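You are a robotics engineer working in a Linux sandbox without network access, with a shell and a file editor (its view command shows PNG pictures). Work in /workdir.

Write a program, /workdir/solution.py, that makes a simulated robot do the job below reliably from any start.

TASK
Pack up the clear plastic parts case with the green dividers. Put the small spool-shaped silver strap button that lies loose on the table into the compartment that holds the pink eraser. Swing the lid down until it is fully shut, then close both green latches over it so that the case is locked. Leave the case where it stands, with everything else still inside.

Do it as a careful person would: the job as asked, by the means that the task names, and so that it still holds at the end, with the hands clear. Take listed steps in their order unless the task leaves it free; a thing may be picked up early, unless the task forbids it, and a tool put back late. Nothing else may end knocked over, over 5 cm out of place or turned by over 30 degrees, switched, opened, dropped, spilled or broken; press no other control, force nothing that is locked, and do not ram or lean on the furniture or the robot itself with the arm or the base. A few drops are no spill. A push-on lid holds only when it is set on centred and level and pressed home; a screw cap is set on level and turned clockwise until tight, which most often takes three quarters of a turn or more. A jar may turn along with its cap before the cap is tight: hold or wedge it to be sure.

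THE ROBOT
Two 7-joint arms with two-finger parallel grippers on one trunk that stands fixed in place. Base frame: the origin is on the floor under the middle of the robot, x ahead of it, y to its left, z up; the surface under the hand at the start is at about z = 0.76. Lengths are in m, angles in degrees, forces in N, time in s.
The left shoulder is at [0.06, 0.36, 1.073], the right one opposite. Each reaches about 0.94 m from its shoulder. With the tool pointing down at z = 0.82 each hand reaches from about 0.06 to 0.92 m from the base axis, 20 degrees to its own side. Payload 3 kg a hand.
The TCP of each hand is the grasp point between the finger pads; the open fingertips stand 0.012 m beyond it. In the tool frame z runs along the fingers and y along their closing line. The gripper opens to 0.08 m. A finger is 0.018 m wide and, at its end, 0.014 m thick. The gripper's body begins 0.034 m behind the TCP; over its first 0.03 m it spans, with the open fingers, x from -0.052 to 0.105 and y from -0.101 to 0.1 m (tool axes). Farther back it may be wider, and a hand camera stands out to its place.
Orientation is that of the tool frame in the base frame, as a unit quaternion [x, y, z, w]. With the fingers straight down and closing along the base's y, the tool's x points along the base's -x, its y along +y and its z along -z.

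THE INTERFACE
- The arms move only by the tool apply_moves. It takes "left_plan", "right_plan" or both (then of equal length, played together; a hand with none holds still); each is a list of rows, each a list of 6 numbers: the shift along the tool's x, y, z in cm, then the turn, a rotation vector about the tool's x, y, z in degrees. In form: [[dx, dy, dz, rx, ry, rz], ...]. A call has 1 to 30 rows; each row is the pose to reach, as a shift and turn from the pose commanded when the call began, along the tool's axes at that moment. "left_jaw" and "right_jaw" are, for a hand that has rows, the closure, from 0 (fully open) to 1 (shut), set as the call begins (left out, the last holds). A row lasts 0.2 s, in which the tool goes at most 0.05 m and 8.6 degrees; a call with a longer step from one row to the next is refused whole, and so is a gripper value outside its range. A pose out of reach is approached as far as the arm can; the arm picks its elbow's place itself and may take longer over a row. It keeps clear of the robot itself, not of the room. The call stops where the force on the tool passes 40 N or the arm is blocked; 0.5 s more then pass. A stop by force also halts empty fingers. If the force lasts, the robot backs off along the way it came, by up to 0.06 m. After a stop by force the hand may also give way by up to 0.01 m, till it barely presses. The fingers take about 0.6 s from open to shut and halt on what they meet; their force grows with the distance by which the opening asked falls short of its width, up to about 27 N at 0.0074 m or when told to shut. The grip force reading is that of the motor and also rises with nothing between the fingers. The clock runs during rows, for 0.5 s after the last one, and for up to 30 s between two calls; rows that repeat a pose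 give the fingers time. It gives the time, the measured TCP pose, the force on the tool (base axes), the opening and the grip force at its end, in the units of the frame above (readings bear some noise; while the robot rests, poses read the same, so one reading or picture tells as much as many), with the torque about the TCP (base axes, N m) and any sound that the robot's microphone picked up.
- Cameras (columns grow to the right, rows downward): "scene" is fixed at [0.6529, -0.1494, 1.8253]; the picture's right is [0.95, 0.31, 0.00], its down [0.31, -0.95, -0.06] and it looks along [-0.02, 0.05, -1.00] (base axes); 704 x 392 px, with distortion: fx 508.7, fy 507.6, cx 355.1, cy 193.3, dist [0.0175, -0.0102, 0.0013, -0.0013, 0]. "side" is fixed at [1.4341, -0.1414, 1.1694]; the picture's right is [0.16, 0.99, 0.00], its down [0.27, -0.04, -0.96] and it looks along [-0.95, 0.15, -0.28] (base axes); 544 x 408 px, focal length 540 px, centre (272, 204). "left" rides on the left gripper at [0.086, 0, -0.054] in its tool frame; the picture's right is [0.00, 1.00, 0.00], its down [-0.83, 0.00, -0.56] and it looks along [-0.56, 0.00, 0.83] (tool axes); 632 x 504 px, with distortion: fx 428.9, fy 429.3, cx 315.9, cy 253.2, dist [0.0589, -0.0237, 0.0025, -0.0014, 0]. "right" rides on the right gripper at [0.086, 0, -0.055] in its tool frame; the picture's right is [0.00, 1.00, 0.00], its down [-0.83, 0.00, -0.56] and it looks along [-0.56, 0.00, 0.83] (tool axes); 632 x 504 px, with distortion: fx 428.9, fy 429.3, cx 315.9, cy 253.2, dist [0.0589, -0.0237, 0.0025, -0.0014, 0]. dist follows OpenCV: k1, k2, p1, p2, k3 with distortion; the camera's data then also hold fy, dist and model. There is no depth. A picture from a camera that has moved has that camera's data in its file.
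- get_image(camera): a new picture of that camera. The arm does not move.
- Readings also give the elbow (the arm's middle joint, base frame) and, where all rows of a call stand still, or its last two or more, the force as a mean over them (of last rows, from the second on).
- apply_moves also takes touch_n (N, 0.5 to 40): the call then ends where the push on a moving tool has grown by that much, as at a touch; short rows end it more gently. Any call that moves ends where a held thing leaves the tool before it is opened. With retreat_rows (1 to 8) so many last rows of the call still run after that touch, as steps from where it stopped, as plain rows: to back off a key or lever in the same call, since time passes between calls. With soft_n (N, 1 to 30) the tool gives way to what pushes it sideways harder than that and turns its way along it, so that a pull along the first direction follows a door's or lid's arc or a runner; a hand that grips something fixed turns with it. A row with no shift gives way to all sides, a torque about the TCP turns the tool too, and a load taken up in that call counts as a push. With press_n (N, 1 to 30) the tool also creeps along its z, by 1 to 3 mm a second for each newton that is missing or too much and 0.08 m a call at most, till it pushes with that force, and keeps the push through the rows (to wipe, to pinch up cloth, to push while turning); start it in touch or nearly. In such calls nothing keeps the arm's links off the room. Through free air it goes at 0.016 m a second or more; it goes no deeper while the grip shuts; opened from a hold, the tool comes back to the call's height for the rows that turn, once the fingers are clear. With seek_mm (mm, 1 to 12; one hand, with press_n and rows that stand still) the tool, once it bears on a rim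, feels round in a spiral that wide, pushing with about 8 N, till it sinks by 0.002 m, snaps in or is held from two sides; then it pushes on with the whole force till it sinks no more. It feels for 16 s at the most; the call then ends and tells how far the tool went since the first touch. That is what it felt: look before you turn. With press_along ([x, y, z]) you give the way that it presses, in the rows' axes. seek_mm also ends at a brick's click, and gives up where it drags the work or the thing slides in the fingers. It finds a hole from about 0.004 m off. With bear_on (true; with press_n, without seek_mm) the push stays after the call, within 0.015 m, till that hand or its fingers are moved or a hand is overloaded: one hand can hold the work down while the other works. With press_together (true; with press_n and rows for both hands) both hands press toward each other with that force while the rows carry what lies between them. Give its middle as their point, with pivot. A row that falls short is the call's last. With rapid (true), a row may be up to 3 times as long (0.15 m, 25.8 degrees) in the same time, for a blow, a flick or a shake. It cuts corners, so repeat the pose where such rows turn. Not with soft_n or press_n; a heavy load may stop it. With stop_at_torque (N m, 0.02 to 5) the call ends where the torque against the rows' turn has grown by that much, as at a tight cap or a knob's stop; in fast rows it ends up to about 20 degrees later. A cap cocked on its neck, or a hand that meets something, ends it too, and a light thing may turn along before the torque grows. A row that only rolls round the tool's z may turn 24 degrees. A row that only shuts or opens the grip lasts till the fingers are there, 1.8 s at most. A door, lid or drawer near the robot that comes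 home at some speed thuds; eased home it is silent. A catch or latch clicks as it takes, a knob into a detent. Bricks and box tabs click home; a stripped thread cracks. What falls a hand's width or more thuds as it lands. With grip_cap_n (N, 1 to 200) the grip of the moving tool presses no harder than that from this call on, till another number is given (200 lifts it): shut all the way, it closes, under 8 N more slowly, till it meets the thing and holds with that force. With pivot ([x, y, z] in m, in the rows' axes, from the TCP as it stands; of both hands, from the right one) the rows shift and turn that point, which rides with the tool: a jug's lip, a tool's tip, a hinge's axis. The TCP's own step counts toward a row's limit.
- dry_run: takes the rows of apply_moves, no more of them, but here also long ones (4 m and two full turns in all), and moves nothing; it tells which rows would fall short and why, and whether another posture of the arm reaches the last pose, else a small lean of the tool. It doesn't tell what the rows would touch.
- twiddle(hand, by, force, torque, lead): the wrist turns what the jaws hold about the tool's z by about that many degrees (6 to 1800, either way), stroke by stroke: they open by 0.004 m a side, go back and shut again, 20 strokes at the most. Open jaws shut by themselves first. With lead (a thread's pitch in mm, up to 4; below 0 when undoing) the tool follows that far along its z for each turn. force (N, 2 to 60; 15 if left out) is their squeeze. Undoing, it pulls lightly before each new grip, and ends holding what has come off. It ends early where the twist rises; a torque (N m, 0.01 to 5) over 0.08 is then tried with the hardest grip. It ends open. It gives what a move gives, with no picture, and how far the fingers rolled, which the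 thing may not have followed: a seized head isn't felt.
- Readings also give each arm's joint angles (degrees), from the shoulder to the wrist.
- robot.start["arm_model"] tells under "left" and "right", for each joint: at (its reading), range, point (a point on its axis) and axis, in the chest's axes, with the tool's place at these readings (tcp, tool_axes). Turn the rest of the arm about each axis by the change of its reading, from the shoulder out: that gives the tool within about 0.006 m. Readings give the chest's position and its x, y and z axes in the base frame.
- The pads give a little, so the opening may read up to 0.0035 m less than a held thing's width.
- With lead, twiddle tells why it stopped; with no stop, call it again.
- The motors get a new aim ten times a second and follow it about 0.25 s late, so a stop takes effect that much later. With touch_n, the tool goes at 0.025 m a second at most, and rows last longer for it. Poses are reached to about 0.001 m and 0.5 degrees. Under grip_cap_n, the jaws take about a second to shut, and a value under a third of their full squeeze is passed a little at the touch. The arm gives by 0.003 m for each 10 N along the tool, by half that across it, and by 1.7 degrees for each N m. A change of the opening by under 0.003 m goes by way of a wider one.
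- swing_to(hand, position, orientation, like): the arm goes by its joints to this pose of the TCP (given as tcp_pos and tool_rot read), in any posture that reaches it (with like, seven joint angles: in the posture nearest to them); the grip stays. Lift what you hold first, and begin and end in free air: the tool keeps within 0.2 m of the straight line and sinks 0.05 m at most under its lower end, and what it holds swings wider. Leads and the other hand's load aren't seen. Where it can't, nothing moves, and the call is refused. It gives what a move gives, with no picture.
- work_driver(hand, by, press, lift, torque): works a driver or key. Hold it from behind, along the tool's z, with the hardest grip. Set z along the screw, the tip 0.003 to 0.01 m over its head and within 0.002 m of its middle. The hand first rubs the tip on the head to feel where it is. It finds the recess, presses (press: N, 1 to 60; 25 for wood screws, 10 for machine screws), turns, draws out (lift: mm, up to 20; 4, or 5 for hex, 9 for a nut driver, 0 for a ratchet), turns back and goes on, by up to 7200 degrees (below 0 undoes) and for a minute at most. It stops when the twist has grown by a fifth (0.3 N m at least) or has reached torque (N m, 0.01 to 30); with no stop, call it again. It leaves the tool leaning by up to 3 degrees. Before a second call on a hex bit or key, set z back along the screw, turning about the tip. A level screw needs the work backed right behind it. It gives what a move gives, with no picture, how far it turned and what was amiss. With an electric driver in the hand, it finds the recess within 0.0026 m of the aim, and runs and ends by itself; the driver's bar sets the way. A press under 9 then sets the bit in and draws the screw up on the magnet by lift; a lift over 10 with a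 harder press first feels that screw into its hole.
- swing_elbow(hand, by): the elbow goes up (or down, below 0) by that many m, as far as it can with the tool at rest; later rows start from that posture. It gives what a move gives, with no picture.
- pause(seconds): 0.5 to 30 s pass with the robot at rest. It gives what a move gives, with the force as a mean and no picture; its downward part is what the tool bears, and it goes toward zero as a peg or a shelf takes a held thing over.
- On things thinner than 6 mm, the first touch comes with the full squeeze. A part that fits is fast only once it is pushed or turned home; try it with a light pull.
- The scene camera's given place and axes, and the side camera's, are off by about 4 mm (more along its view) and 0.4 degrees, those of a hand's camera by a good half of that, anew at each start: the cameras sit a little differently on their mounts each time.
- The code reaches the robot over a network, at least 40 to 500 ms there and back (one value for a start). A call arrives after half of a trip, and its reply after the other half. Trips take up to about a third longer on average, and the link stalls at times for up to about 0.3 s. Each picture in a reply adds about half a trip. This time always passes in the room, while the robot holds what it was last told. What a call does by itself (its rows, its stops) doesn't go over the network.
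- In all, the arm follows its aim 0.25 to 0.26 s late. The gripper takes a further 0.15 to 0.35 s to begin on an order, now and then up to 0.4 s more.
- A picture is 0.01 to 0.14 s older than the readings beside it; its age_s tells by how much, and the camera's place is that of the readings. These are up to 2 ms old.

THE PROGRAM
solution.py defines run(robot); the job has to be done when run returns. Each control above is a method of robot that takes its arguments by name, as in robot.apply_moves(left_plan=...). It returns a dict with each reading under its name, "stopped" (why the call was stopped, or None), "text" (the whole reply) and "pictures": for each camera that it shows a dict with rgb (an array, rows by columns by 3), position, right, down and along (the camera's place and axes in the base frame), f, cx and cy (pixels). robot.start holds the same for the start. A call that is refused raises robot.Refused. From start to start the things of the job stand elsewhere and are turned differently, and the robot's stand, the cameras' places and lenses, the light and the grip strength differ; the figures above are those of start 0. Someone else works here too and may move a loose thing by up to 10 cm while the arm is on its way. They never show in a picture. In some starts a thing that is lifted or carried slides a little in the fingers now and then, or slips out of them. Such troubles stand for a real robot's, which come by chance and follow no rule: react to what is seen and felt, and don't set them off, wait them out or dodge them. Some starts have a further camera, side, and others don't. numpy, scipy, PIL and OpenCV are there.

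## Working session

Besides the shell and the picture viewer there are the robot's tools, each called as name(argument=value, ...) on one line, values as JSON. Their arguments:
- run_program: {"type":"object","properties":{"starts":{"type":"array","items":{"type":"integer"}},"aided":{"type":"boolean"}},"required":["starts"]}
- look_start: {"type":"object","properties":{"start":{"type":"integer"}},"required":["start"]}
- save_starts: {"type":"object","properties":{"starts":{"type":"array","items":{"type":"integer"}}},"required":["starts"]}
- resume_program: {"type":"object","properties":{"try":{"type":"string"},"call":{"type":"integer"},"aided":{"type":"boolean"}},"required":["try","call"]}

Start 0 reads:
clock: 0.0
left_tcp_pos: [0.6472, 0.1489, 1.0704]
left_tool_rot: [0.0, 1.0, 0.0, 0.0]
left_ft_force: [-0.1, 0.8, 0.2]
left_wrist_torque: [0.01, 0.02, 0.01]
left_opening: 0.0799
left_grip_force: 0.1
left_joint angles: [15.9, 13.2, 4.2, 101.4, -1.1, 65.4, 20.4]
left_elbow: [0.2035, 0.3132, 1.3602]
right_tcp_pos: [0.4605, -0.2711, 1.1511]
right_tool_rot: [0.0, 1.0, 0.0, 0.0]
right_ft_force: [0.0, 0.7, 1.1]
right_wrist_torque: [0.0, 0.01, -0.01]
right_opening: 0.0801
right_grip_force: 0.1
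right_joint angles: [5.9, -26.9, 5.7, 133.9, 2.7, 73.0, 10.2]
right_elbow: [-0.0122, -0.3589, 1.3923]
chest position: [-0.0001, 0.0, 1.0731]
chest axes: [[1.0, -0.0004, 0.0], [0.0004, 1.0, 0.0], [0.0, 0.0, 1.0]]
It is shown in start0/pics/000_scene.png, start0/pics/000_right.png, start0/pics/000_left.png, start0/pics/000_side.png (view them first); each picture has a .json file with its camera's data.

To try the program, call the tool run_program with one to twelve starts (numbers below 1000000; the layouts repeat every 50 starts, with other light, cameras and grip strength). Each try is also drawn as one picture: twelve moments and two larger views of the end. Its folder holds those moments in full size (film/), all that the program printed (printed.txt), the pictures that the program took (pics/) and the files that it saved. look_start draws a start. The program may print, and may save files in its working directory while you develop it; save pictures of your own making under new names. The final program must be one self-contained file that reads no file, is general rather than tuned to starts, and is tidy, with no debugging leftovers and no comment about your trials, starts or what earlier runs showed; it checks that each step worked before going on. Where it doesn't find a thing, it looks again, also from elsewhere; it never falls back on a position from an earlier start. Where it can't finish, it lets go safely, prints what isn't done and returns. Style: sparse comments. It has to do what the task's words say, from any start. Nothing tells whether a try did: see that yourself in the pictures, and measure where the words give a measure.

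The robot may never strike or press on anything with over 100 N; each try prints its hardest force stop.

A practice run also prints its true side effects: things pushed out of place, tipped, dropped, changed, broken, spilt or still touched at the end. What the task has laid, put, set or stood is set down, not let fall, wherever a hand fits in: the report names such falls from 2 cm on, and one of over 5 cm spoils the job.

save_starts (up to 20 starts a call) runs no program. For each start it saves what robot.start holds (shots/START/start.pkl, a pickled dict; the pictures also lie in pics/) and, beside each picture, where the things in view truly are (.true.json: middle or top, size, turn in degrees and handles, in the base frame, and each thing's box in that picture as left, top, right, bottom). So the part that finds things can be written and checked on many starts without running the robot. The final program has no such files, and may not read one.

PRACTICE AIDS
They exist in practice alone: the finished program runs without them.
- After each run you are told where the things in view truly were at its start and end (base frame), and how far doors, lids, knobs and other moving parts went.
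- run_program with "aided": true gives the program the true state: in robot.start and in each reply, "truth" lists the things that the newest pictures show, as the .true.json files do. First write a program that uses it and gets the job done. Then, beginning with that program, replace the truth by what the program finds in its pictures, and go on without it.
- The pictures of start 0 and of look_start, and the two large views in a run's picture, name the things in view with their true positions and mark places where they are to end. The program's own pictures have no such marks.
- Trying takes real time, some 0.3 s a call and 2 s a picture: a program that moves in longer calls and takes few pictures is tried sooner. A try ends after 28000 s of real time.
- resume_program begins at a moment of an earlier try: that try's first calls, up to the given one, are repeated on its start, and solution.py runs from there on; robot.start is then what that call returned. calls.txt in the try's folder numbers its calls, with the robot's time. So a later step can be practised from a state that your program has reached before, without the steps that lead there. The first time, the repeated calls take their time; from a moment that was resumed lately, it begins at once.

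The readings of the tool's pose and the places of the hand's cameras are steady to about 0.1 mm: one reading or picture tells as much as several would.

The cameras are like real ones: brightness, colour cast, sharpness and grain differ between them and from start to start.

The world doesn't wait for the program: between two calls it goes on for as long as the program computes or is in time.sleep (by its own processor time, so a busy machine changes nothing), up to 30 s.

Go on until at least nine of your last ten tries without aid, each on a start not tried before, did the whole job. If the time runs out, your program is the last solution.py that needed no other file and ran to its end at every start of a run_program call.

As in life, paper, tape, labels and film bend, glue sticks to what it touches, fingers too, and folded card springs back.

```bash
cd /workdir; ls -laR . | head -50; cat start0/pics/*.json; nproc; free -g; python -V; pip list 2>/dev/null
```

```text
.:
total 16
drwxr-xr-x  4 agent agent 4096 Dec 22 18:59 .
drwxr-xr-x 22 root  root  4096 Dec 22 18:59 ..
drwxr-xr-x  2 agent agent 4096 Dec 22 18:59 pics
drwxr-xr-x  3 agent agent 4096 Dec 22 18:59 start0

./pics:
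total 8
drwxr-xr-x 2 agent agent 4096 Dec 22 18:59 .
drwxr-xr-x 4 agent agent 4096 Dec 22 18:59 ..

./start0:
total 12
drwxr-xr-x 3 agent agent 4096 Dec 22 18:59 .
drwxr-xr-x 4 agent agent 4096 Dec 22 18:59 ..
drwxr-xr-x 2 agent agent 4096 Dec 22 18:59 pics

./start0/pics:
total 1652
drwxr-xr-x 2 agent agent   4096 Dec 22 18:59 .
drwxr-xr-x 3 agent agent   4096 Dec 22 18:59 ..
-rw-r--r-- 1 agent agent    274 Jan  1  1970 000_left.json
-rw-r--r-- 1 agent agent 405772 Jan  1  1970 000_left.png
-rw-r--r-- 1 agent agent    275 Jan  1  1970 000_right.json
-rw-r--r-- 1 agent agent 456782 Jan  1  1970 000_right.png
-rw-r--r-- 1 agent agent    277 Jan  1  1970 000_scene.json
-rw-r--r-- 1 agent agent 471493 Jan  1  1970 000_scene.png
-rw-r--r-- 1 agent agent    198 Jan  1  1970 000_side.json
-rw-r--r-- 1 agent agent 323470 Jan  1  1970 000_side.png
{"position": [0.5609, 0.1485, 1.1245], "right": [0.0007, 1.0, -0.0003], "down": [0.827, -0.0004, 0.5622], "along": [0.5622, -0.0007, -0.827], "f": 428.9, "cx": 315.9, "cy": 253.2, "fy": 429.3, "dist": [0.0589, -0.0237, 0.0025, -0.0014, 0], "model": "radial", "age_s": 0.031}{"position": [0.3753, -0.2707, 1.2052], "right": [0.0011, 1.0, -0.0005], "down": [0.8271, -0.0005, 0.562], "along": [0.562, -0.0011, -0.8271], "f": 428.9, "cx": 315.9, "cy": 253.2, "fy": 429.3, "dist": [0.0589, -0.0237, 0.0025, -0.0014, 0], "model": "radial", "age_s": 0.039}{"position": [0.6529, -0.1494, 1.8253], "right": [0.9497, 0.3133, 0.0], "down": [0.3128, -0.9482, -0.0564], "along": [-0.0177, 0.0536, -0.9984], "f": 508.7, "cx": 355.1, "cy": 193.3, "fy": 507.6, "dist": [0.0175, -0.0102, 0.0013, -0.0013, 0], "model": "radial", "age_s": 0.091}{"position": [1.4341, -0.1414, 1.1694], "right": [0.1551, 0.9879, 0.0], "down": [0.2729, -0.0429, -0.9611], "along": [-0.9494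, 0.1491, -0.2763], "f": 539.5, "cx": 272.0, "cy": 204.0, "age_s": 0.043}2
               total        used        free      shared  buff/cache   available
Mem:               3           0           3           0           0           3
Swap:              0           0           0
Python 3.13.15
```

View /workdir/start0/pics/000_scene.png

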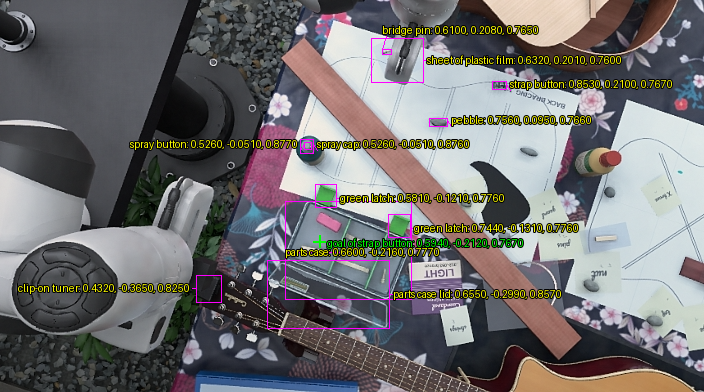

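View /workdir/start0/pics/000_right.png

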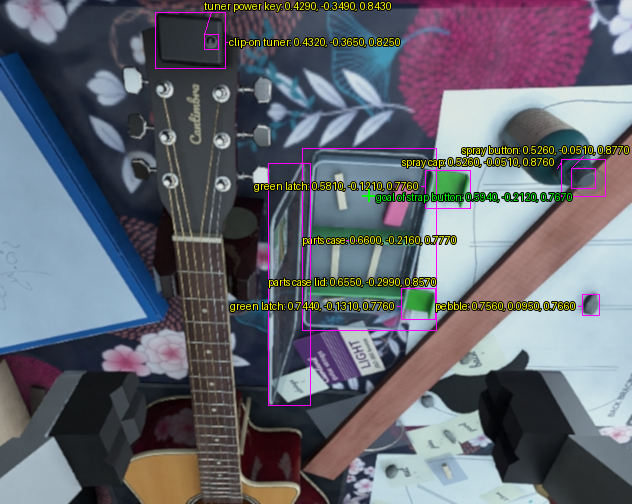

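View /workdir/start0/pics/000_left.png

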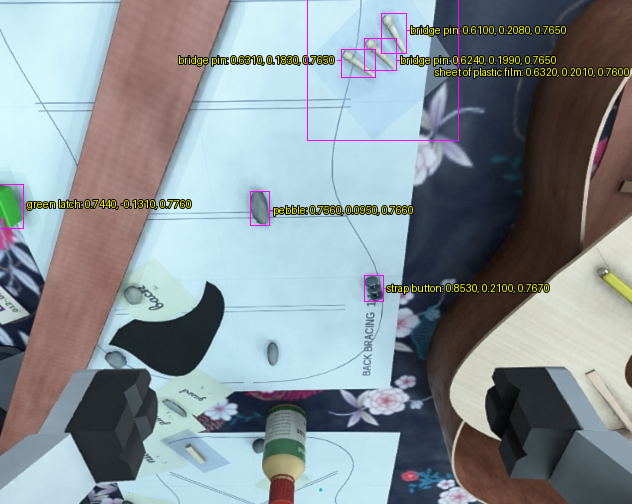

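View /workdir/start0/pics/000_side.png

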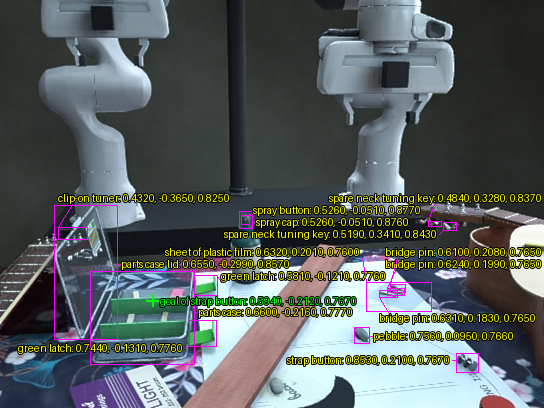

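save_starts(starts=[0,1,2,3,4,5,6,7,8,9,10,11,12,13,14,15,16,17,18,19])

```text
shots/0: start.pkl, pics/000_scene.true.json, pics/000_right.true.json, pics/000_left.true.json, pics/000_side.true.json
shots/1: start.pkl, pics/000_scene.true.json, pics/000_right.true.json, pics/000_left.true.json, pics/000_side.true.json
shots/2: start.pkl, pics/000_scene.true.json, pics/000_right.true.json, pics/000_left.true.json, pics/000_side.true.json
shots/3: start.pkl, pics/000_scene.true.json, pics/000_right.true.json, pics/000_left.true.json, pics/000_side.true.json
shots/4: start.pkl, pics/000_scene.true.json, pics/000_right.true.json, pics/000_left.true.json, pics/000_side.true.json
shots/5: start.pkl, pics/000_scene.true.json, pics/000_right.true.json, pics/000_left.true.json, pics/000_side.true.json
shots/6: start.pkl, pics/000_scene.true.json, pics/000_right.true.json, pics/000_left.true.json, pics/000_side.true.json
shots/7: start.pkl, pics/000_scene.true.json, pics/000_right.true.json, pics/000_left.true.json, pics/000_side.true.json
shots/8: start.pkl, pics/000_scene.true.json, pics/000_right.true.json, pics/000_left.true.json, pics/000_side.true.json
shots/9: start.pkl, pics/000_scene.true.json, pics/000_right.true.json, pics/000_left.true.json, pics/000_side.true.json
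shots/10: start.pkl, pics/000_scene.true.json, pics/000_right.true.json, pics/000_left.true.json, pics/000_side.true.json
shots/11: start.pkl, pics/000_scene.true.json, pics/000_right.true.json, pics/000_left.true.json, pics/000_side.true.json
shots/12: start.pkl, pics/000_scene.true.json, pics/000_right.true.json, pics/000_left.true.json, pics/000_side.true.json
shots/13: start.pkl, pics/000_scene.true.json, pics/000_right.true.json, pics/000_left.true.json, pics/000_side.true.json
shots/14: start.pkl, pics/000_scene.true.json, pics/000_right.true.json, pics/000_left.true.json, pics/000_side.true.json
shots/15: start.pkl, pics/000_scene.true.json, pics/000_right.true.json, pics/000_left.true.json, pics/000_side.true.json
shots/16: start.pkl, pics/000_scene.true.json, pics/000_right.true.json, pics/000_left.true.json, pics/000_side.true.json
shots/17: start.pkl, pics/000_scene.true.json, pics/000_right.true.json, pics/000_left.true.json, pics/000_side.true.json
shots/18: start.pkl, pics/000_scene.true.json, pics/000_right.true.json, pics/000_left.true.json, pics/000_side.true.json
shots/19: start.pkl, pics/000_scene.true.json, pics/000_right.true.json, pics/000_left.true.json, pics/000_side.true.json
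```

```bash
cd /workdir; ls shots/0 shots/0/* pics | head -40; python -c "
import numpy, scipy, cv2, PIL; print(numpy.__version__, scipy.__version__, cv2.__version__, PIL.__version__)"; python -c "import matplotlib" ; python -c "import torch"; python -c "import sklearn"; which gcc
```

```text
shots/0/start.pkl

pics:

shots/0:
pics
start.pkl

shots/0/pics:
000_left.json
000_left.png
000_left.true.json
000_right.json
000_right.png
000_right.true.json
000_scene.json
000_scene.png
000_scene.true.json
000_side.json
000_side.png
000_side.true.json
2.3.5 1.16.1 4.12.0 12.3.0Traceback (most recent call last):
  File "<string>", line 1, in <module>
    import matplotlib
ModuleNotFoundError: No module named 'matplotlib'
Traceback (most recent call last):
  File "<string>", line 1, in <module>
    import torch
ModuleNotFoundError: No module named 'torch'
Traceback (most recent call last):
  File "<string>", line 1, in <module>
    import sklearn
ModuleNotFoundError: No module named 'sklearn'
which: no gcc in (/usr/local/sbin:/usr/local/bin:/usr/sbin:/usr/bin:/sbin:/bin)
```

save_starts(starts=[20,21,22,23,24,25,26,27,28,29,30,31,32,33,34,35,36,37,38,39])

```text
shots/20: start.pkl, pics/000_scene.true.json, pics/000_right.true.json, pics/000_left.true.json, pics/000_side.true.json
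shots/21: start.pkl, pics/000_scene.true.json, pics/000_right.true.json, pics/000_left.true.json, pics/000_side.true.json
shots/22: start.pkl, pics/000_scene.true.json, pics/000_right.true.json, pics/000_left.true.json, pics/000_side.true.json
shots/23: start.pkl, pics/000_scene.true.json, pics/000_right.true.json, pics/000_left.true.json, pics/000_side.true.json
shots/24: start.pkl, pics/000_scene.true.json, pics/000_right.true.json, pics/000_left.true.json, pics/000_side.true.json
shots/25: start.pkl, pics/000_scene.true.json, pics/000_right.true.json, pics/000_left.true.json, pics/000_side.true.json
shots/26: start.pkl, pics/000_scene.true.json, pics/000_right.true.json, pics/000_left.true.json, pics/000_side.true.json
shots/27: start.pkl, pics/000_scene.true.json, pics/000_right.true.json, pics/000_left.true.json, pics/000_side.true.json
shots/28: start.pkl, pics/000_scene.true.json, pics/000_right.true.json, pics/000_left.true.json, pics/000_side.true.json
shots/29: start.pkl, pics/000_scene.true.json, pics/000_right.true.json, pics/000_left.true.json, pics/000_side.true.json
shots/30: start.pkl, pics/000_scene.true.json, pics/000_right.true.json, pics/000_left.true.json, pics/000_side.true.json
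shots/31: start.pkl, pics/000_scene.true.json, pics/000_right.true.json, pics/000_left.true.json, pics/000_side.true.json
shots/32: start.pkl, pics/000_scene.true.json, pics/000_right.true.json, pics/000_left.true.json, pics/000_side.true.json
shots/33: start.pkl, pics/000_scene.true.json, pics/000_right.true.json, pics/000_left.true.json, pics/000_side.true.json
shots/34: start.pkl, pics/000_scene.true.json, pics/000_right.true.json, pics/000_left.true.json, pics/000_side.true.json
shots/35: start.pkl, pics/000_scene.true.json, pics/000_right.true.json, pics/000_left.true.json, pics/000_side.true.json
shots/36: start.pkl, pics/000_scene.true.json, pics/000_right.true.json, pics/000_left.true.json, pics/000_side.true.json
shots/37: start.pkl, pics/000_scene.true.json, pics/000_right.true.json, pics/000_left.true.json, pics/000_side.true.json
shots/38: start.pkl, pics/000_scene.true.json, pics/000_right.true.json, pics/000_left.true.json, pics/000_side.true.json
shots/39: start.pkl, pics/000_scene.true.json, pics/000_right.true.json, pics/000_left.true.json, pics/000_side.true.json
```

```bash
cd /workdir; cat shots/0/pics/000_scene.true.json; echo; python -c "
import pickle
d=pickle.load(open('shots/0/start.pkl','rb'))
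for k,v in d.items():
    if k=='pictures':
        for c,p in v.items(): print(c,{a:(b if a!='rgb' else b.shape) for a,b in p.items()})
    else: print(k,repr(v))
"
```

```text
{"time_s": 0.0, "things": [{"name": "strap button", "centre": [0.853, 0.21, 0.767], "size": [0.023, 0.015, 0.015], "yaw": 20.0, "tilt": 23, "foot_top_z": [0.757, 0.777], "box": [492, 81, 506, 89]}, {"name": "parts case", "centre": [0.66, -0.216, 0.777], "size": [0.229, 0.128, 0.034], "yaw": 176.0, "tilt": 0, "foot_top_z": [0.76, 0.794], "box": [285, 201, 411, 299]}, {"name": "parts case lid", "centre": [0.655, -0.299, 0.857], "handles": [[0.654, -0.311, 0.925]], "moves": "turns", "axis": [1.0, -0.06, 0.0], "pivot": [0.656, -0.281, 0.794], "now": 100.0, "shut_open": [0.0, 115.0], "box": [267, 260, 389, 328]}, {"name": "green latch", "centre": [0.744, -0.131, 0.776], "handles": [[0.745, -0.119, 0.776]], "moves": "turns", "axis": [-1.0, 0.06, 0.0], "pivot": [0.743, -0.154, 0.77], "now": 80.0, "shut_open": [0.0, 80.0], "box": [388, 214, 410, 237]}, {"name": "green latch", "centre": [0.581, -0.121, 0.776], "handles": [[0.582, -0.109, 0.776]], "moves": "turns", "axis": [-1.0, 0.06, 0.0], "pivot": [0.58, -0.144, 0.77], "now": 80.0, "shut_open": [0.0, 80.0], "box": [315, 184, 336, 207]}, {"name": "spray cap", "centre": [0.526, -0.051, 0.876], "size": [0.024, 0.024, 0.024], "yaw": 180.0, "tilt": 0, "foot_top_z": [0.865, 0.888], "box": [300, 139, 313, 153]}, {"name": "spray button", "centre": [0.526, -0.051, 0.877], "handles": [[0.526, -0.051, 0.882]], "moves": "slides", "axis": [0.0, 0.0, -1.0], "now": -0.0, "shut_open": [0.0, 0.004], "box": [304, 142, 311, 149]}, {"name": "bridge pin", "centre": [0.631, 0.183, 0.765], "size": [0.029, 0.007, 0.008], "yaw": -124.0, "tilt": 0, "foot_top_z": [0.761, 0.769]},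 {"name": "bridge pin", "centre": [0.624, 0.199, 0.765], "size": [0.029, 0.007, 0.008], "yaw": -130.0, "tilt": 0, "foot_top_z": [0.761, 0.769]}, {"name": "bridge pin", "centre": [0.61, 0.208, 0.765], "size": [0.029, 0.007, 0.008], "yaw": -144.0, "tilt": 0, "foot_top_z": [0.761, 0.769], "box": [382, 49, 391, 54]}, {"name": "sheet of plastic film", "centre": [0.632, 0.201, 0.76], "corners": [[0.629, 0.141, 0.76], [0.692, 0.198, 0.761], [0.636, 0.261, 0.76], [0.572, 0.205, 0.761]], "top_z": 0.761, "own_corners": [[0.636, 0.261, 0.76], [0.572, 0.205, 0.761], [0.629, 0.141, 0.76], [0.692, 0.198, 0.761]], "lies_open": 1.0, "box": [371, 38, 423, 82]}, {"name": "tuner power key", "centre": [0.429, -0.349, 0.843], "handles": [[0.429, -0.349, 0.845]], "moves": "slides", "axis": [0.22, -0.01, -0.97], "now": -0.0, "shut_open": [0.0, 0.002]}, {"name": "spare neck tuning key", "centre": [0.519, 0.341, 0.843], "handles": [[0.52, 0.34, 0.843]], "moves": "turns", "axis": [0.34, -0.94, 0.0], "pivot": [0.514, 0.356, 0.843], "now": 0.0, "shut_open": [0.0, 360.0]}, {"name": "pebble", "centre": [0.756, 0.095, 0.766], "size": [0.037, 0.016, 0.011], "yaw": -172.0, "tilt": 0, "foot_top_z": [0.76, 0.772], "box": [429, 118, 447, 126]}, {"name": "clip-on tuner", "centre": [0.432, -0.365, 0.825], "size": [0.042, 0.05, 0.045], "yaw": 176.0, "tilt": 0, "foot_top_z": [0.802, 0.847], "box": [196, 275, 221, 302]}, {"name": "spare neck tuning key", "centre": [0.484, 0.328, 0.837], "handles": [[0.484, 0.327, 0.837]], "moves": "turns", "axis": [0.34, -0.94, 0.0], "pivot": [0.479, 0.343, 0.837], "now": 0.0, "shut_open": [0.0, 360.0]}]}
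stopped None
text 'clock: 0.0\nleft_tcp_pos: [0.6472, 0.1489, 1.0704]\nleft_tool_rot: [0.0, 1.0, 0.0, 0.0]\nleft_ft_force: [-0.1, 0.8, 0.2]\nleft_wrist_torque: [0.01, 0.02, 0.01]\nleft_opening: 0.0799\nleft_grip_force: 0.1\nleft_joint angles: [15.9, 13.2, 4.2, 101.4, -1.1, 65.4, 20.4]\nleft_elbow: [0.2035, 0.3132, 1.3602]\nright_tcp_pos: [0.4605, -0.2711, 1.1511]\nright_tool_rot: [0.0, 1.0, 0.0, 0.0]\nright_ft_force: [0.0, 0.7, 1.1]\nright_wrist_torque: [0.0, 0.01, -0.01]\nright_opening: 0.0801\nright_grip_force: 0.1\nright_joint angles: [5.9, -26.9, 5.7, 133.9, 2.7, 73.0, 10.2]\nright_elbow: [-0.0122, -0.3589, 1.3923]\nchest position: [-0.0001, 0.0, 1.0731]\nchest axes: [[1.0, -0.0004, 0.0], [0.0004, 1.0, 0.0], [0.0, 0.0, 1.0]]'
clock 0.0
left_tcp_pos [0.6472, 0.1489, 1.0704]
left_tool_rot [0.0, 1.0, 0.0, 0.0]
left_ft_force [-0.1, 0.8, 0.2]
left_wrist_torque [0.01, 0.02, 0.01]
left_opening 0.0799
left_grip_force 0.1
left_joint angles [15.9, 13.2, 4.2, 101.4, -1.1, 65.4, 20.4]
left_elbow [0.2035, 0.3132, 1.3602]
right_tcp_pos [0.4605, -0.2711, 1.1511]
right_tool_rot [0.0, 1.0, 0.0, 0.0]
right_ft_force [0.0, 0.7, 1.1]
right_wrist_torque [0.0, 0.01, -0.01]
right_opening 0.0801
right_grip_force 0.1
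right_joint angles [5.9, -26.9, 5.7, 133.9, 2.7, 73.0, 10.2]
right_elbow [-0.0122, -0.3589, 1.3923]
chest position [-0.0001, 0.0, 1.0731]
chest axes [[1.0, -0.0004, 0.0], [0.0004, 1.0, 0.0], [0.0, 0.0, 1.0]]
scene {'position': array([ 0.6529, -0.1494,  1.8253]), 'right': array([0.9497, 0.3133, 0.    ]), 'down': array([ 0.3128, -0.9482, -0.0564]), 'along': array([-0.0177,  0.0536, -0.9984]), 'f': 508.7, 'cx': 355.1, 'cy': 193.3, 'fy': 507.6, 'dist': array([ 0.0175, -0.0102,  0.0013, -0.0013,  0.    ]), 'model': 'radial', 'age_s': 0.091, 'rgb': (392, 704, 3)}
right {'position': array([ 0.3753, -0.2707,  1.2052]), 'right': array([ 1.1e-03,  1.0e+00, -5.0e-04]), 'down': array([ 8.271e-01, -5.000e-04,  5.620e-01]), 'along': array([ 0.562 , -0.0011, -0.8271]), 'f': 428.9, 'cx': 315.9, 'cy': 253.2, 'fy': 429.3, 'dist': array([ 0.0589, -0.0237,  0.0025, -0.0014,  0.    ]), 'model': 'radial', 'age_s': 0.039, 'rgb': (504, 632, 3)}
left {'position': array([0.5609, 0.1485, 1.1245]), 'right': array([ 7.e-04,  1.e+00, -3.e-04]), 'down': array([ 8.270e-01, -4.000e-04,  5.622e-01]), 'along': array([ 5.622e-01, -7.000e-04, -8.270e-01]), 'f': 428.9, 'cx': 315.9, 'cy': 253.2, 'fy': 429.3, 'dist': array([ 0.0589, -0.0237,  0.0025, -0.0014,  0.    ]), 'model': 'radial', 'age_s': 0.031, 'rgb': (504, 632, 3)}
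side {'position': array([ 1.4341, -0.1414,  1.1694]), 'right': array([0.1551, 0.9879, 0.    ]), 'down': array([ 0.2729, -0.0429, -0.9611]), 'along': array([-0.9494,  0.1491, -0.2763]), 'f': 539.5, 'cx': 272.0, 'cy': 204.0, 'age_s': 0.043, 'rgb': (408, 544, 3)}
arm_model {'left': {'at': [15.92, 13.17, 4.19, 101.44, -1.05, 65.43, 20.43], 'range': [[-164.0, 164.0], [-99.0, 99.0], [-164.0, 164.0], [6.0, 174.0], [-164.0, 164.0], [-33.0, 179.0], [-209.0, 119.0]], 'point': [[0.06, 0.36, 0.0], [0.06, 0.36, 0.0], [0.1292, 0.3402, 0.3077], [0.2046, 0.3125, 0.2889], [0.5645, 0.1799, 0.2043], [0.5645, 0.1799, 0.2043], [0.647, 0.1492, 0.0973]], 'axis': [[0.0, 0.0, -1.0], [0.2744, 0.9616, 0.0], [-0.2191, 0.0625, -0.9737], [0.3421, 0.9395, -0.0167], [-0.8522, 0.3176, 0.4159], [0.3493, 0.937, 0.0], [0.0, 0.0, 1.0]], 'slides': [False, False, False, False, False, False, False], 'tcp': [0.647, 0.1492, -0.0027], 'tool_axes': [[-1.0, 0.0003, 0.0], [0.0003, 1.0, 0.0], [0.0, 0.0, -1.0]]}, 'right': {'at': [5.86, -26.94, 5.68, 133.91, 2.69, 72.96, 10.16], 'range': [[-164.0, 164.0], [-99.0, 99.0], [-164.0, 164.0], [6.0, 174.0], [-164.0, 164.0], [-33.0, 179.0], [-209.0, 119.0]], 'point': [[0.06, -0.36, 0.0], [0.06, -0.36, 0.0], [-0.0824, -0.3746, 0.2817], [-0.0105, -0.359, 0.3189], [0.374, -0.2863, 0.285], [0.374, -0.2863, 0.285], [0.4606, -0.2709, 0.178]], 'axis': [[0.0, 0.0, 1.0], [-0.1021, 0.9948, 0.0], [-0.4508, -0.0463, 0.8914], [-0.1894, 0.9809, -0.0449], [0.9411, 0.1682, -0.2934], [-0.176, 0.9844, 0.0], [-0.0004, 0.0, -1.0]], 'slides': [False, False, False, False, False, False, False], 'tcp': [0.4606, -0.2709, 0.078], 'tool_axes': [[-1.0, 0.0004, 0.0004], [0.0004, 1.0, 0.0], [-0.0004, 0.0, -1.0]]}}
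```

save_starts(starts=[40,41,42,43,44,45,46,47,48,49])

```text
shots/40: start.pkl, pics/000_scene.true.json, pics/000_right.true.json, pics/000_left.true.json, pics/000_side.true.json
shots/41: start.pkl, pics/000_scene.true.json, pics/000_right.true.json, pics/000_left.true.json, pics/000_side.true.json
shots/42: start.pkl, pics/000_scene.true.json, pics/000_right.true.json, pics/000_left.true.json, pics/000_side.true.json
shots/43: start.pkl, pics/000_scene.true.json, pics/000_right.true.json, pics/000_left.true.json, pics/000_side.true.json
shots/44: start.pkl, pics/000_scene.true.json, pics/000_right.true.json, pics/000_left.true.json, pics/000_side.true.json
shots/45: start.pkl, pics/000_scene.true.json, pics/000_right.true.json, pics/000_left.true.json, pics/000_side.true.json
shots/46: start.pkl, pics/000_scene.true.json, pics/000_right.true.json, pics/000_left.true.json, pics/000_side.true.json
shots/47: start.pkl, pics/000_scene.true.json, pics/000_right.true.json, pics/000_left.true.json, pics/000_side.true.json
shots/48: start.pkl, pics/000_scene.true.json, pics/000_right.true.json, pics/000_left.true.json, pics/000_side.true.json
shots/49: start.pkl, pics/000_scene.true.json, pics/000_right.true.json, pics/000_left.true.json, pics/000_side.true.json
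```

```bash
cd /workdir; cat > summ.py <<'E'
import json,glob,pickle,numpy as np,os
for s in range(50):
    if not os.path.exists(f'shots/{s}/start.pkl'): continue
    T={}
    for f in glob.glob(f'shots/{s}/pics/*.true.json'):
        for t in json.load(open(f))['things']:
            T.setdefault(t['name'],{})[tuple(t['centre'])]=t
    d=pickle.load(open(f'shots/{s}/start.pkl','rb'))
    g=lambda n:list(T.get(n,{}).values())
    c=g('parts case')[0]; l=g('parts case lid')[0]; b=g('strap button')
    print(s,'case',c['centre'],c['size'],c['yaw'],'lid',l['now'],l['axis'],'btn',[(x['centre'],x['size'],x['yaw'],x['tilt']) for x in b],'lat',[x['now'] for x in g('green latch')],len(d['pictures']))
E
python summ.py
```

```text
0 case [0.66, -0.216, 0.777] [0.229, 0.128, 0.034] 176.0 lid 100.0 [1.0, -0.06, 0.0] btn [([0.853, 0.21, 0.767], [0.023, 0.015, 0.015], 20.0, 23)] lat [80.0, 80.0] 4
1 case [0.71, -0.216, 0.777] [0.229, 0.128, 0.034] 176.0 lid 100.0 [1.0, -0.06, 0.0] btn [([0.84, 0.221, 0.768], [0.023, 0.015, 0.015], -89.0, 0)] lat [80.0, 80.0] 4
2 case [0.66, -0.216, 0.777] [0.229, 0.128, 0.034] 176.0 lid 100.0 [1.0, -0.06, 0.0] btn [([0.668, 0.231, 0.768], [0.023, 0.015, 0.015], -172.0, 1)] lat [80.0, 80.0] 4
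3 case [0.61, -0.266, 0.777] [0.229, 0.128, 0.034] 176.0 lid 100.0 [1.0, -0.06, 0.0] btn [([0.742, 0.15, 0.768], [0.023, 0.015, 0.015], 24.0, 0)] lat [80.0, 80.0] 4
4 case [0.71, -0.216, 0.777] [0.229, 0.128, 0.034] 176.0 lid 100.0 [1.0, -0.06, 0.0] btn [([0.823, 0.217, 0.768], [0.023, 0.015, 0.015], 33.0, 0)] lat [80.0, 80.0] 4
5 case [0.66, -0.266, 0.777] [0.229, 0.128, 0.034] 176.0 lid 100.0 [1.0, -0.06, 0.0] btn [([0.501, 0.213, 0.767], [0.023, 0.015, 0.015], 135.0, 0)] lat [80.0, 80.0] 4
6 case [0.66, -0.216, 0.777] [0.229, 0.128, 0.034] 176.0 lid 100.0 [1.0, -0.06, 0.0] btn [([0.496, 0.225, 0.767], [0.023, 0.015, 0.015], -154.0, 23)] lat [80.0, 80.0] 4
7 case [0.66, -0.216, 0.777] [0.229, 0.128, 0.034] 176.0 lid 100.0 [1.0, -0.06, 0.0] btn [([0.686, 0.224, 0.768], [0.023, 0.015, 0.015], 79.0, 0)] lat [80.0, 80.0] 4
8 case [0.61, -0.266, 0.777] [0.229, 0.128, 0.034] 176.0 lid 100.0 [1.0, -0.06, 0.0] btn [([0.633, 0.162, 0.768], [0.023, 0.015, 0.015], 165.0, 1)] lat [80.0, 80.0] 4
9 case [0.66, -0.216, 0.777] [0.229, 0.128, 0.034] 176.0 lid 100.0 [1.0, -0.06, 0.0] btn [([0.531, 0.222, 0.768], [0.023, 0.015, 0.015], 87.0, 0)] lat [80.0, 80.0] 4
10 case [0.61, -0.266, 0.777] [0.229, 0.128, 0.034] 176.0 lid 100.0 [1.0, -0.06, 0.0] btn [([0.514, 0.18, 0.768], [0.023, 0.015, 0.015], -62.0, 0)] lat [80.0, 80.0] 4
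11 case [0.66, -0.216, 0.777] [0.229, 0.128, 0.034] 176.0 lid 100.0 [1.0, -0.06, 0.0] btn [([0.56, 0.21, 0.768], [0.023, 0.015, 0.015], 30.0, 0)] lat [80.0, 80.0] 4
12 case [0.71, -0.216, 0.777] [0.229, 0.128, 0.034] 176.0 lid 100.0 [1.0, -0.06, 0.0] btn [([0.568, 0.278, 0.767], [0.023, 0.015, 0.015], -9.0, 0)] lat [80.0, 80.0] 4
13 case [0.61, -0.266, 0.777] [0.229, 0.128, 0.034] 176.0 lid 100.0 [1.0, -0.06, 0.0] btn [([0.44, 0.191, 0.767], [0.023, 0.015, 0.015], -7.0, 23)] lat [80.0, 80.0] 4
14 case [0.66, -0.216, 0.777] [0.229, 0.128, 0.034] 176.0 lid 100.0 [1.0, -0.06, 0.0] btn [([0.699, 0.223, 0.768], [0.023, 0.015, 0.015], 124.0, 0)] lat [80.0, 80.0] 4
15 case [0.66, -0.266, 0.777] [0.229, 0.128, 0.034] 176.0 lid 100.0 [1.0, -0.06, 0.0] btn [([0.801, 0.17, 0.768], [0.023, 0.015, 0.015], 24.0, 0)] lat [80.0, 80.0] 4
16 case [0.66, -0.216, 0.777] [0.229, 0.128, 0.034] 176.0 lid 100.0 [1.0, -0.06, 0.0] btn [([0.528, 0.262, 0.767], [0.023, 0.015, 0.015], 163.0, 0)] lat [80.0, 80.0] 4
17 case [0.66, -0.216, 0.777] [0.229, 0.128, 0.034] 176.0 lid 100.0 [1.0, -0.06, 0.0] btn [([0.71, 0.215, 0.768], [0.023, 0.015, 0.015], -145.0, 0)] lat [80.0, 80.0] 4
18 case [0.66, -0.266, 0.777] [0.229, 0.128, 0.034] 176.0 lid 100.0 [1.0, -0.06, 0.0] btn [([0.811, 0.156, 0.768], [0.023, 0.015, 0.015], 0.0, 0)] lat [80.0, 80.0] 4
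19 case [0.66, -0.216, 0.777] [0.229, 0.128, 0.034] 176.0 lid 100.0 [1.0, -0.06, 0.0] btn [([0.531, 0.244, 0.767], [0.023, 0.015, 0.015], 29.0, 0)] lat [80.0, 80.0] 4
20 case [0.66, -0.216, 0.777] [0.229, 0.128, 0.034] 176.0 lid 100.0 [1.0, -0.06, 0.0] btn [([0.526, 0.254, 0.767], [0.023, 0.015, 0.015], 75.0, 0)] lat [80.0, 80.0] 4
21 case [0.66, -0.216, 0.777] [0.229, 0.128, 0.034] 176.0 lid 100.0 [1.0, -0.06, 0.0] btn [([0.725, 0.227, 0.768], [0.023, 0.015, 0.015], 153.0, 0)] lat [80.0, 80.0] 4
22 case [0.66, -0.216, 0.777] [0.229, 0.128, 0.034] 176.0 lid 100.0 [1.0, -0.06, 0.0] btn [([0.677, 0.219, 0.768], [0.023, 0.015, 0.015], 2.0, 1)] lat [80.0, 80.0] 4
23 case [0.66, -0.266, 0.777] [0.229, 0.128, 0.034] 176.0 lid 100.0 [1.0, -0.06, 0.0] btn [([0.767, 0.172, 0.768], [0.023, 0.015, 0.015], 160.0, 0)] lat [80.0, 80.0] 4
24 case [0.66, -0.216, 0.777] [0.229, 0.128, 0.034] 176.0 lid 100.0 [1.0, -0.06, 0.0] btn [([0.728, 0.212, 0.768], [0.023, 0.015, 0.015], -70.0, 0)] lat [80.0, 80.0] 4
25 case [0.71, -0.216, 0.777] [0.229, 0.128, 0.034] 176.0 lid 100.0 [1.0, -0.06, 0.0] btn [([0.723, 0.225, 0.768], [0.023, 0.015, 0.015], -162.0, 1)] lat [80.0, 80.0] 4
26 case [0.66, -0.266, 0.777] [0.229, 0.128, 0.034] 176.0 lid 100.0 [1.0, -0.06, 0.0] btn [([0.809, 0.154, 0.768], [0.023, 0.015, 0.015], -105.0, 0)] lat [80.0, 80.0] 4
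27 case [0.66, -0.266, 0.777] [0.229, 0.128, 0.034] 176.0 lid 100.0 [1.0, -0.06, 0.0] btn [([0.552, 0.173, 0.768], [0.023, 0.015, 0.015], -23.0, 0)] lat [80.0, 80.0] 4
28 case [0.66, -0.216, 0.777] [0.229, 0.128, 0.034] 176.0 lid 100.0 [1.0, -0.06, 0.0] btn [([0.56, 0.206, 0.768], [0.023, 0.015, 0.015], -110.0, 0)] lat [80.0, 80.0] 4
29 case [0.71, -0.216, 0.777] [0.229, 0.128, 0.034] 176.0 lid 100.0 [1.0, -0.06, 0.0] btn [([0.764, 0.233, 0.768], [0.023, 0.015, 0.015], 179.0, 0)] lat [80.0, 80.0] 4
30 case [0.66, -0.216, 0.777] [0.229, 0.128, 0.034] 176.0 lid 100.0 [1.0, -0.06, 0.0] btn [([0.525, 0.277, 0.767], [0.023, 0.015, 0.015], -13.0, 0)] lat [80.0, 80.0] 4
31 case [0.71, -0.266, 0.777] [0.229, 0.128, 0.034] 176.0 lid 100.0 [1.0, -0.06, 0.0] btn [([0.561, 0.219, 0.767], [0.023, 0.015, 0.015], -96.0, 0)] lat [80.0, 80.0] 4
32 case [0.66, -0.266, 0.777] [0.229, 0.128, 0.034] 176.0 lid 100.0 [1.0, -0.06, 0.0] btn [([0.754, 0.175, 0.768], [0.023, 0.015, 0.015], -116.0, 0)] lat [80.0, 80.0] 4
33 case [0.66, -0.216, 0.777] [0.229, 0.128, 0.034] 176.0 lid 100.0 [1.0, -0.06, 0.0] btn [([0.508, 0.276, 0.767], [0.023, 0.015, 0.015], -119.0, 0)] lat [80.0, 80.0] 4
34 case [0.71, -0.266, 0.777] [0.229, 0.128, 0.034] 176.0 lid 100.0 [1.0, -0.06, 0.0] btn [([0.741, 0.167, 0.767], [0.023, 0.015, 0.015], -98.0, 23)] lat [80.0, 80.0] 4
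35 case [0.71, -0.216, 0.777] [0.229, 0.128, 0.034] 176.0 lid 100.0 [1.0, -0.06, 0.0] btn [([0.599, 0.209, 0.768], [0.023, 0.015, 0.015], -136.0, 0)] lat [80.0, 80.0] 4
36 case [0.66, -0.216, 0.777] [0.229, 0.128, 0.034] 176.0 lid 100.0 [1.0, -0.06, 0.0] btn [([0.837, 0.212, 0.767], [0.023, 0.015, 0.015], -54.0, 0)] lat [80.0, 80.0] 4
37 case [0.66, -0.216, 0.777] [0.229, 0.128, 0.034] 176.0 lid 100.0 [1.0, -0.06, 0.0] btn [([0.794, 0.227, 0.768], [0.023, 0.015, 0.015], -169.0, 0)] lat [80.0, 80.0] 4
38 case [0.66, -0.266, 0.777] [0.229, 0.128, 0.034] 176.0 lid 100.0 [1.0, -0.06, 0.0] btn [([0.812, 0.151, 0.767], [0.023, 0.015, 0.015], -132.0, 22)] lat [80.0, 80.0] 4
39 case [0.66, -0.266, 0.777] [0.229, 0.128, 0.034] 176.0 lid 100.0 [1.0, -0.06, 0.0] btn [([0.762, 0.16, 0.768], [0.023, 0.015, 0.015], 104.0, 0)] lat [80.0, 80.0] 4
40 case [0.66, -0.216, 0.777] [0.229, 0.128, 0.034] 176.0 lid 100.0 [1.0, -0.06, 0.0] btn [([0.516, 0.223, 0.767], [0.023, 0.015, 0.015], -44.0, 0)] lat [80.0, 80.0] 4
41 case [0.66, -0.216, 0.777] [0.229, 0.128, 0.034] 176.0 lid 100.0 [1.0, -0.06, 0.0] btn [([0.5, 0.224, 0.767], [0.023, 0.015, 0.015], -63.0, 23)] lat [80.0, 80.0] 4
42 case [0.61, -0.266, 0.777] [0.229, 0.128, 0.034] 176.0 lid 100.0 [1.0, -0.06, 0.0] btn [([0.826, 0.172, 0.767], [0.023, 0.015, 0.015], 8.0, 23)] lat [80.0, 80.0] 4
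43 case [0.66, -0.216, 0.777] [0.229, 0.128, 0.034] 176.0 lid 100.0 [1.0, -0.06, 0.0] btn [([0.713, 0.218, 0.768], [0.023, 0.015, 0.015], -38.0, 0)] lat [80.0, 80.0] 4
44 case [0.66, -0.266, 0.777] [0.229, 0.128, 0.034] 176.0 lid 100.0 [1.0, -0.06, 0.0] btn [([0.78, 0.153, 0.768], [0.023, 0.015, 0.015], -74.0, 0)] lat [80.0, 80.0] 4
45 case [0.66, -0.216, 0.777] [0.229, 0.128, 0.034] 176.0 lid 100.0 [1.0, -0.06, 0.0] btn [([0.805, 0.23, 0.768], [0.023, 0.015, 0.015], 0.0, 0)] lat [80.0, 80.0] 4
46 case [0.66, -0.266, 0.777] [0.229, 0.128, 0.034] 176.0 lid 100.0 [1.0, -0.06, 0.0] btn [([0.773, 0.183, 0.768], [0.023, 0.015, 0.015], -172.0, 0)] lat [80.0, 80.0] 4
47 case [0.71, -0.216, 0.777] [0.229, 0.128, 0.034] 176.0 lid 100.0 [1.0, -0.06, 0.0] btn [([0.573, 0.25, 0.767], [0.023, 0.015, 0.015], -112.0, 0)] lat [80.0, 80.0] 4
48 case [0.66, -0.216, 0.777] [0.229, 0.128, 0.034] 176.0 lid 100.0 [1.0, -0.06, 0.0] btn [([0.889, 0.204, 0.768], [0.023, 0.015, 0.015], -13.0, 1)] lat [80.0, 80.0] 4
49 case [0.61, -0.266, 0.777] [0.229, 0.128, 0.034] 176.0 lid 100.0 [1.0, -0.06, 0.0] btn [([0.613, 0.174, 0.768], [0.023, 0.015, 0.015], 168.0, 0)] lat [80.0, 80.0] 4
```

```bash
cd /workdir; cat > mont.py <<'E'
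import sys,cv2,numpy as np
def mont(files,out,cols=2,scale=1.0,crop=None,labels=None):
    ims=[]
    for i,f in enumerate(files):
        im=cv2.imread(f) if isinstance(f,str) else f
        if crop: im=im[crop[1]:crop[3],crop[0]:crop[2]]
        if scale!=1: im=cv2.resize(im,None,fx=scale,fy=scale,interpolation=cv2.INTER_CUBIC if scale>1 else cv2.INTER_AREA)
        im=im.copy()
        if labels: cv2.putText(im,str(labels[i]),(4,16),0,0.55,(0,255,255),2)
        ims.append(im)
    h=max(i.shape[0] for i in ims); w=max(i.shape[1] for i in ims)
    rows=(len(ims)+cols-1)//cols
    M=np.zeros((rows*h,cols*w,3),np.uint8)
    for k,im in enumerate(ims):
        M[k//cols*h:k//cols*h+im.shape[0],k%cols*w:k%cols*w+im.shape[1]]=im
    cv2.imwrite(out,M)
E
mkdir -p v; python -c "
from mont import *
S=[1,3,5,12,13,31]
mont([f'shots/{s}/pics/000_scene.png' for s in S],'v/a.png',2,1.1,labels=S)
mont([f'shots/{s}/pics/000_right.png' for s in S],'v/b.png',3,1,labels=S)
"
```

```text
(no output)
```

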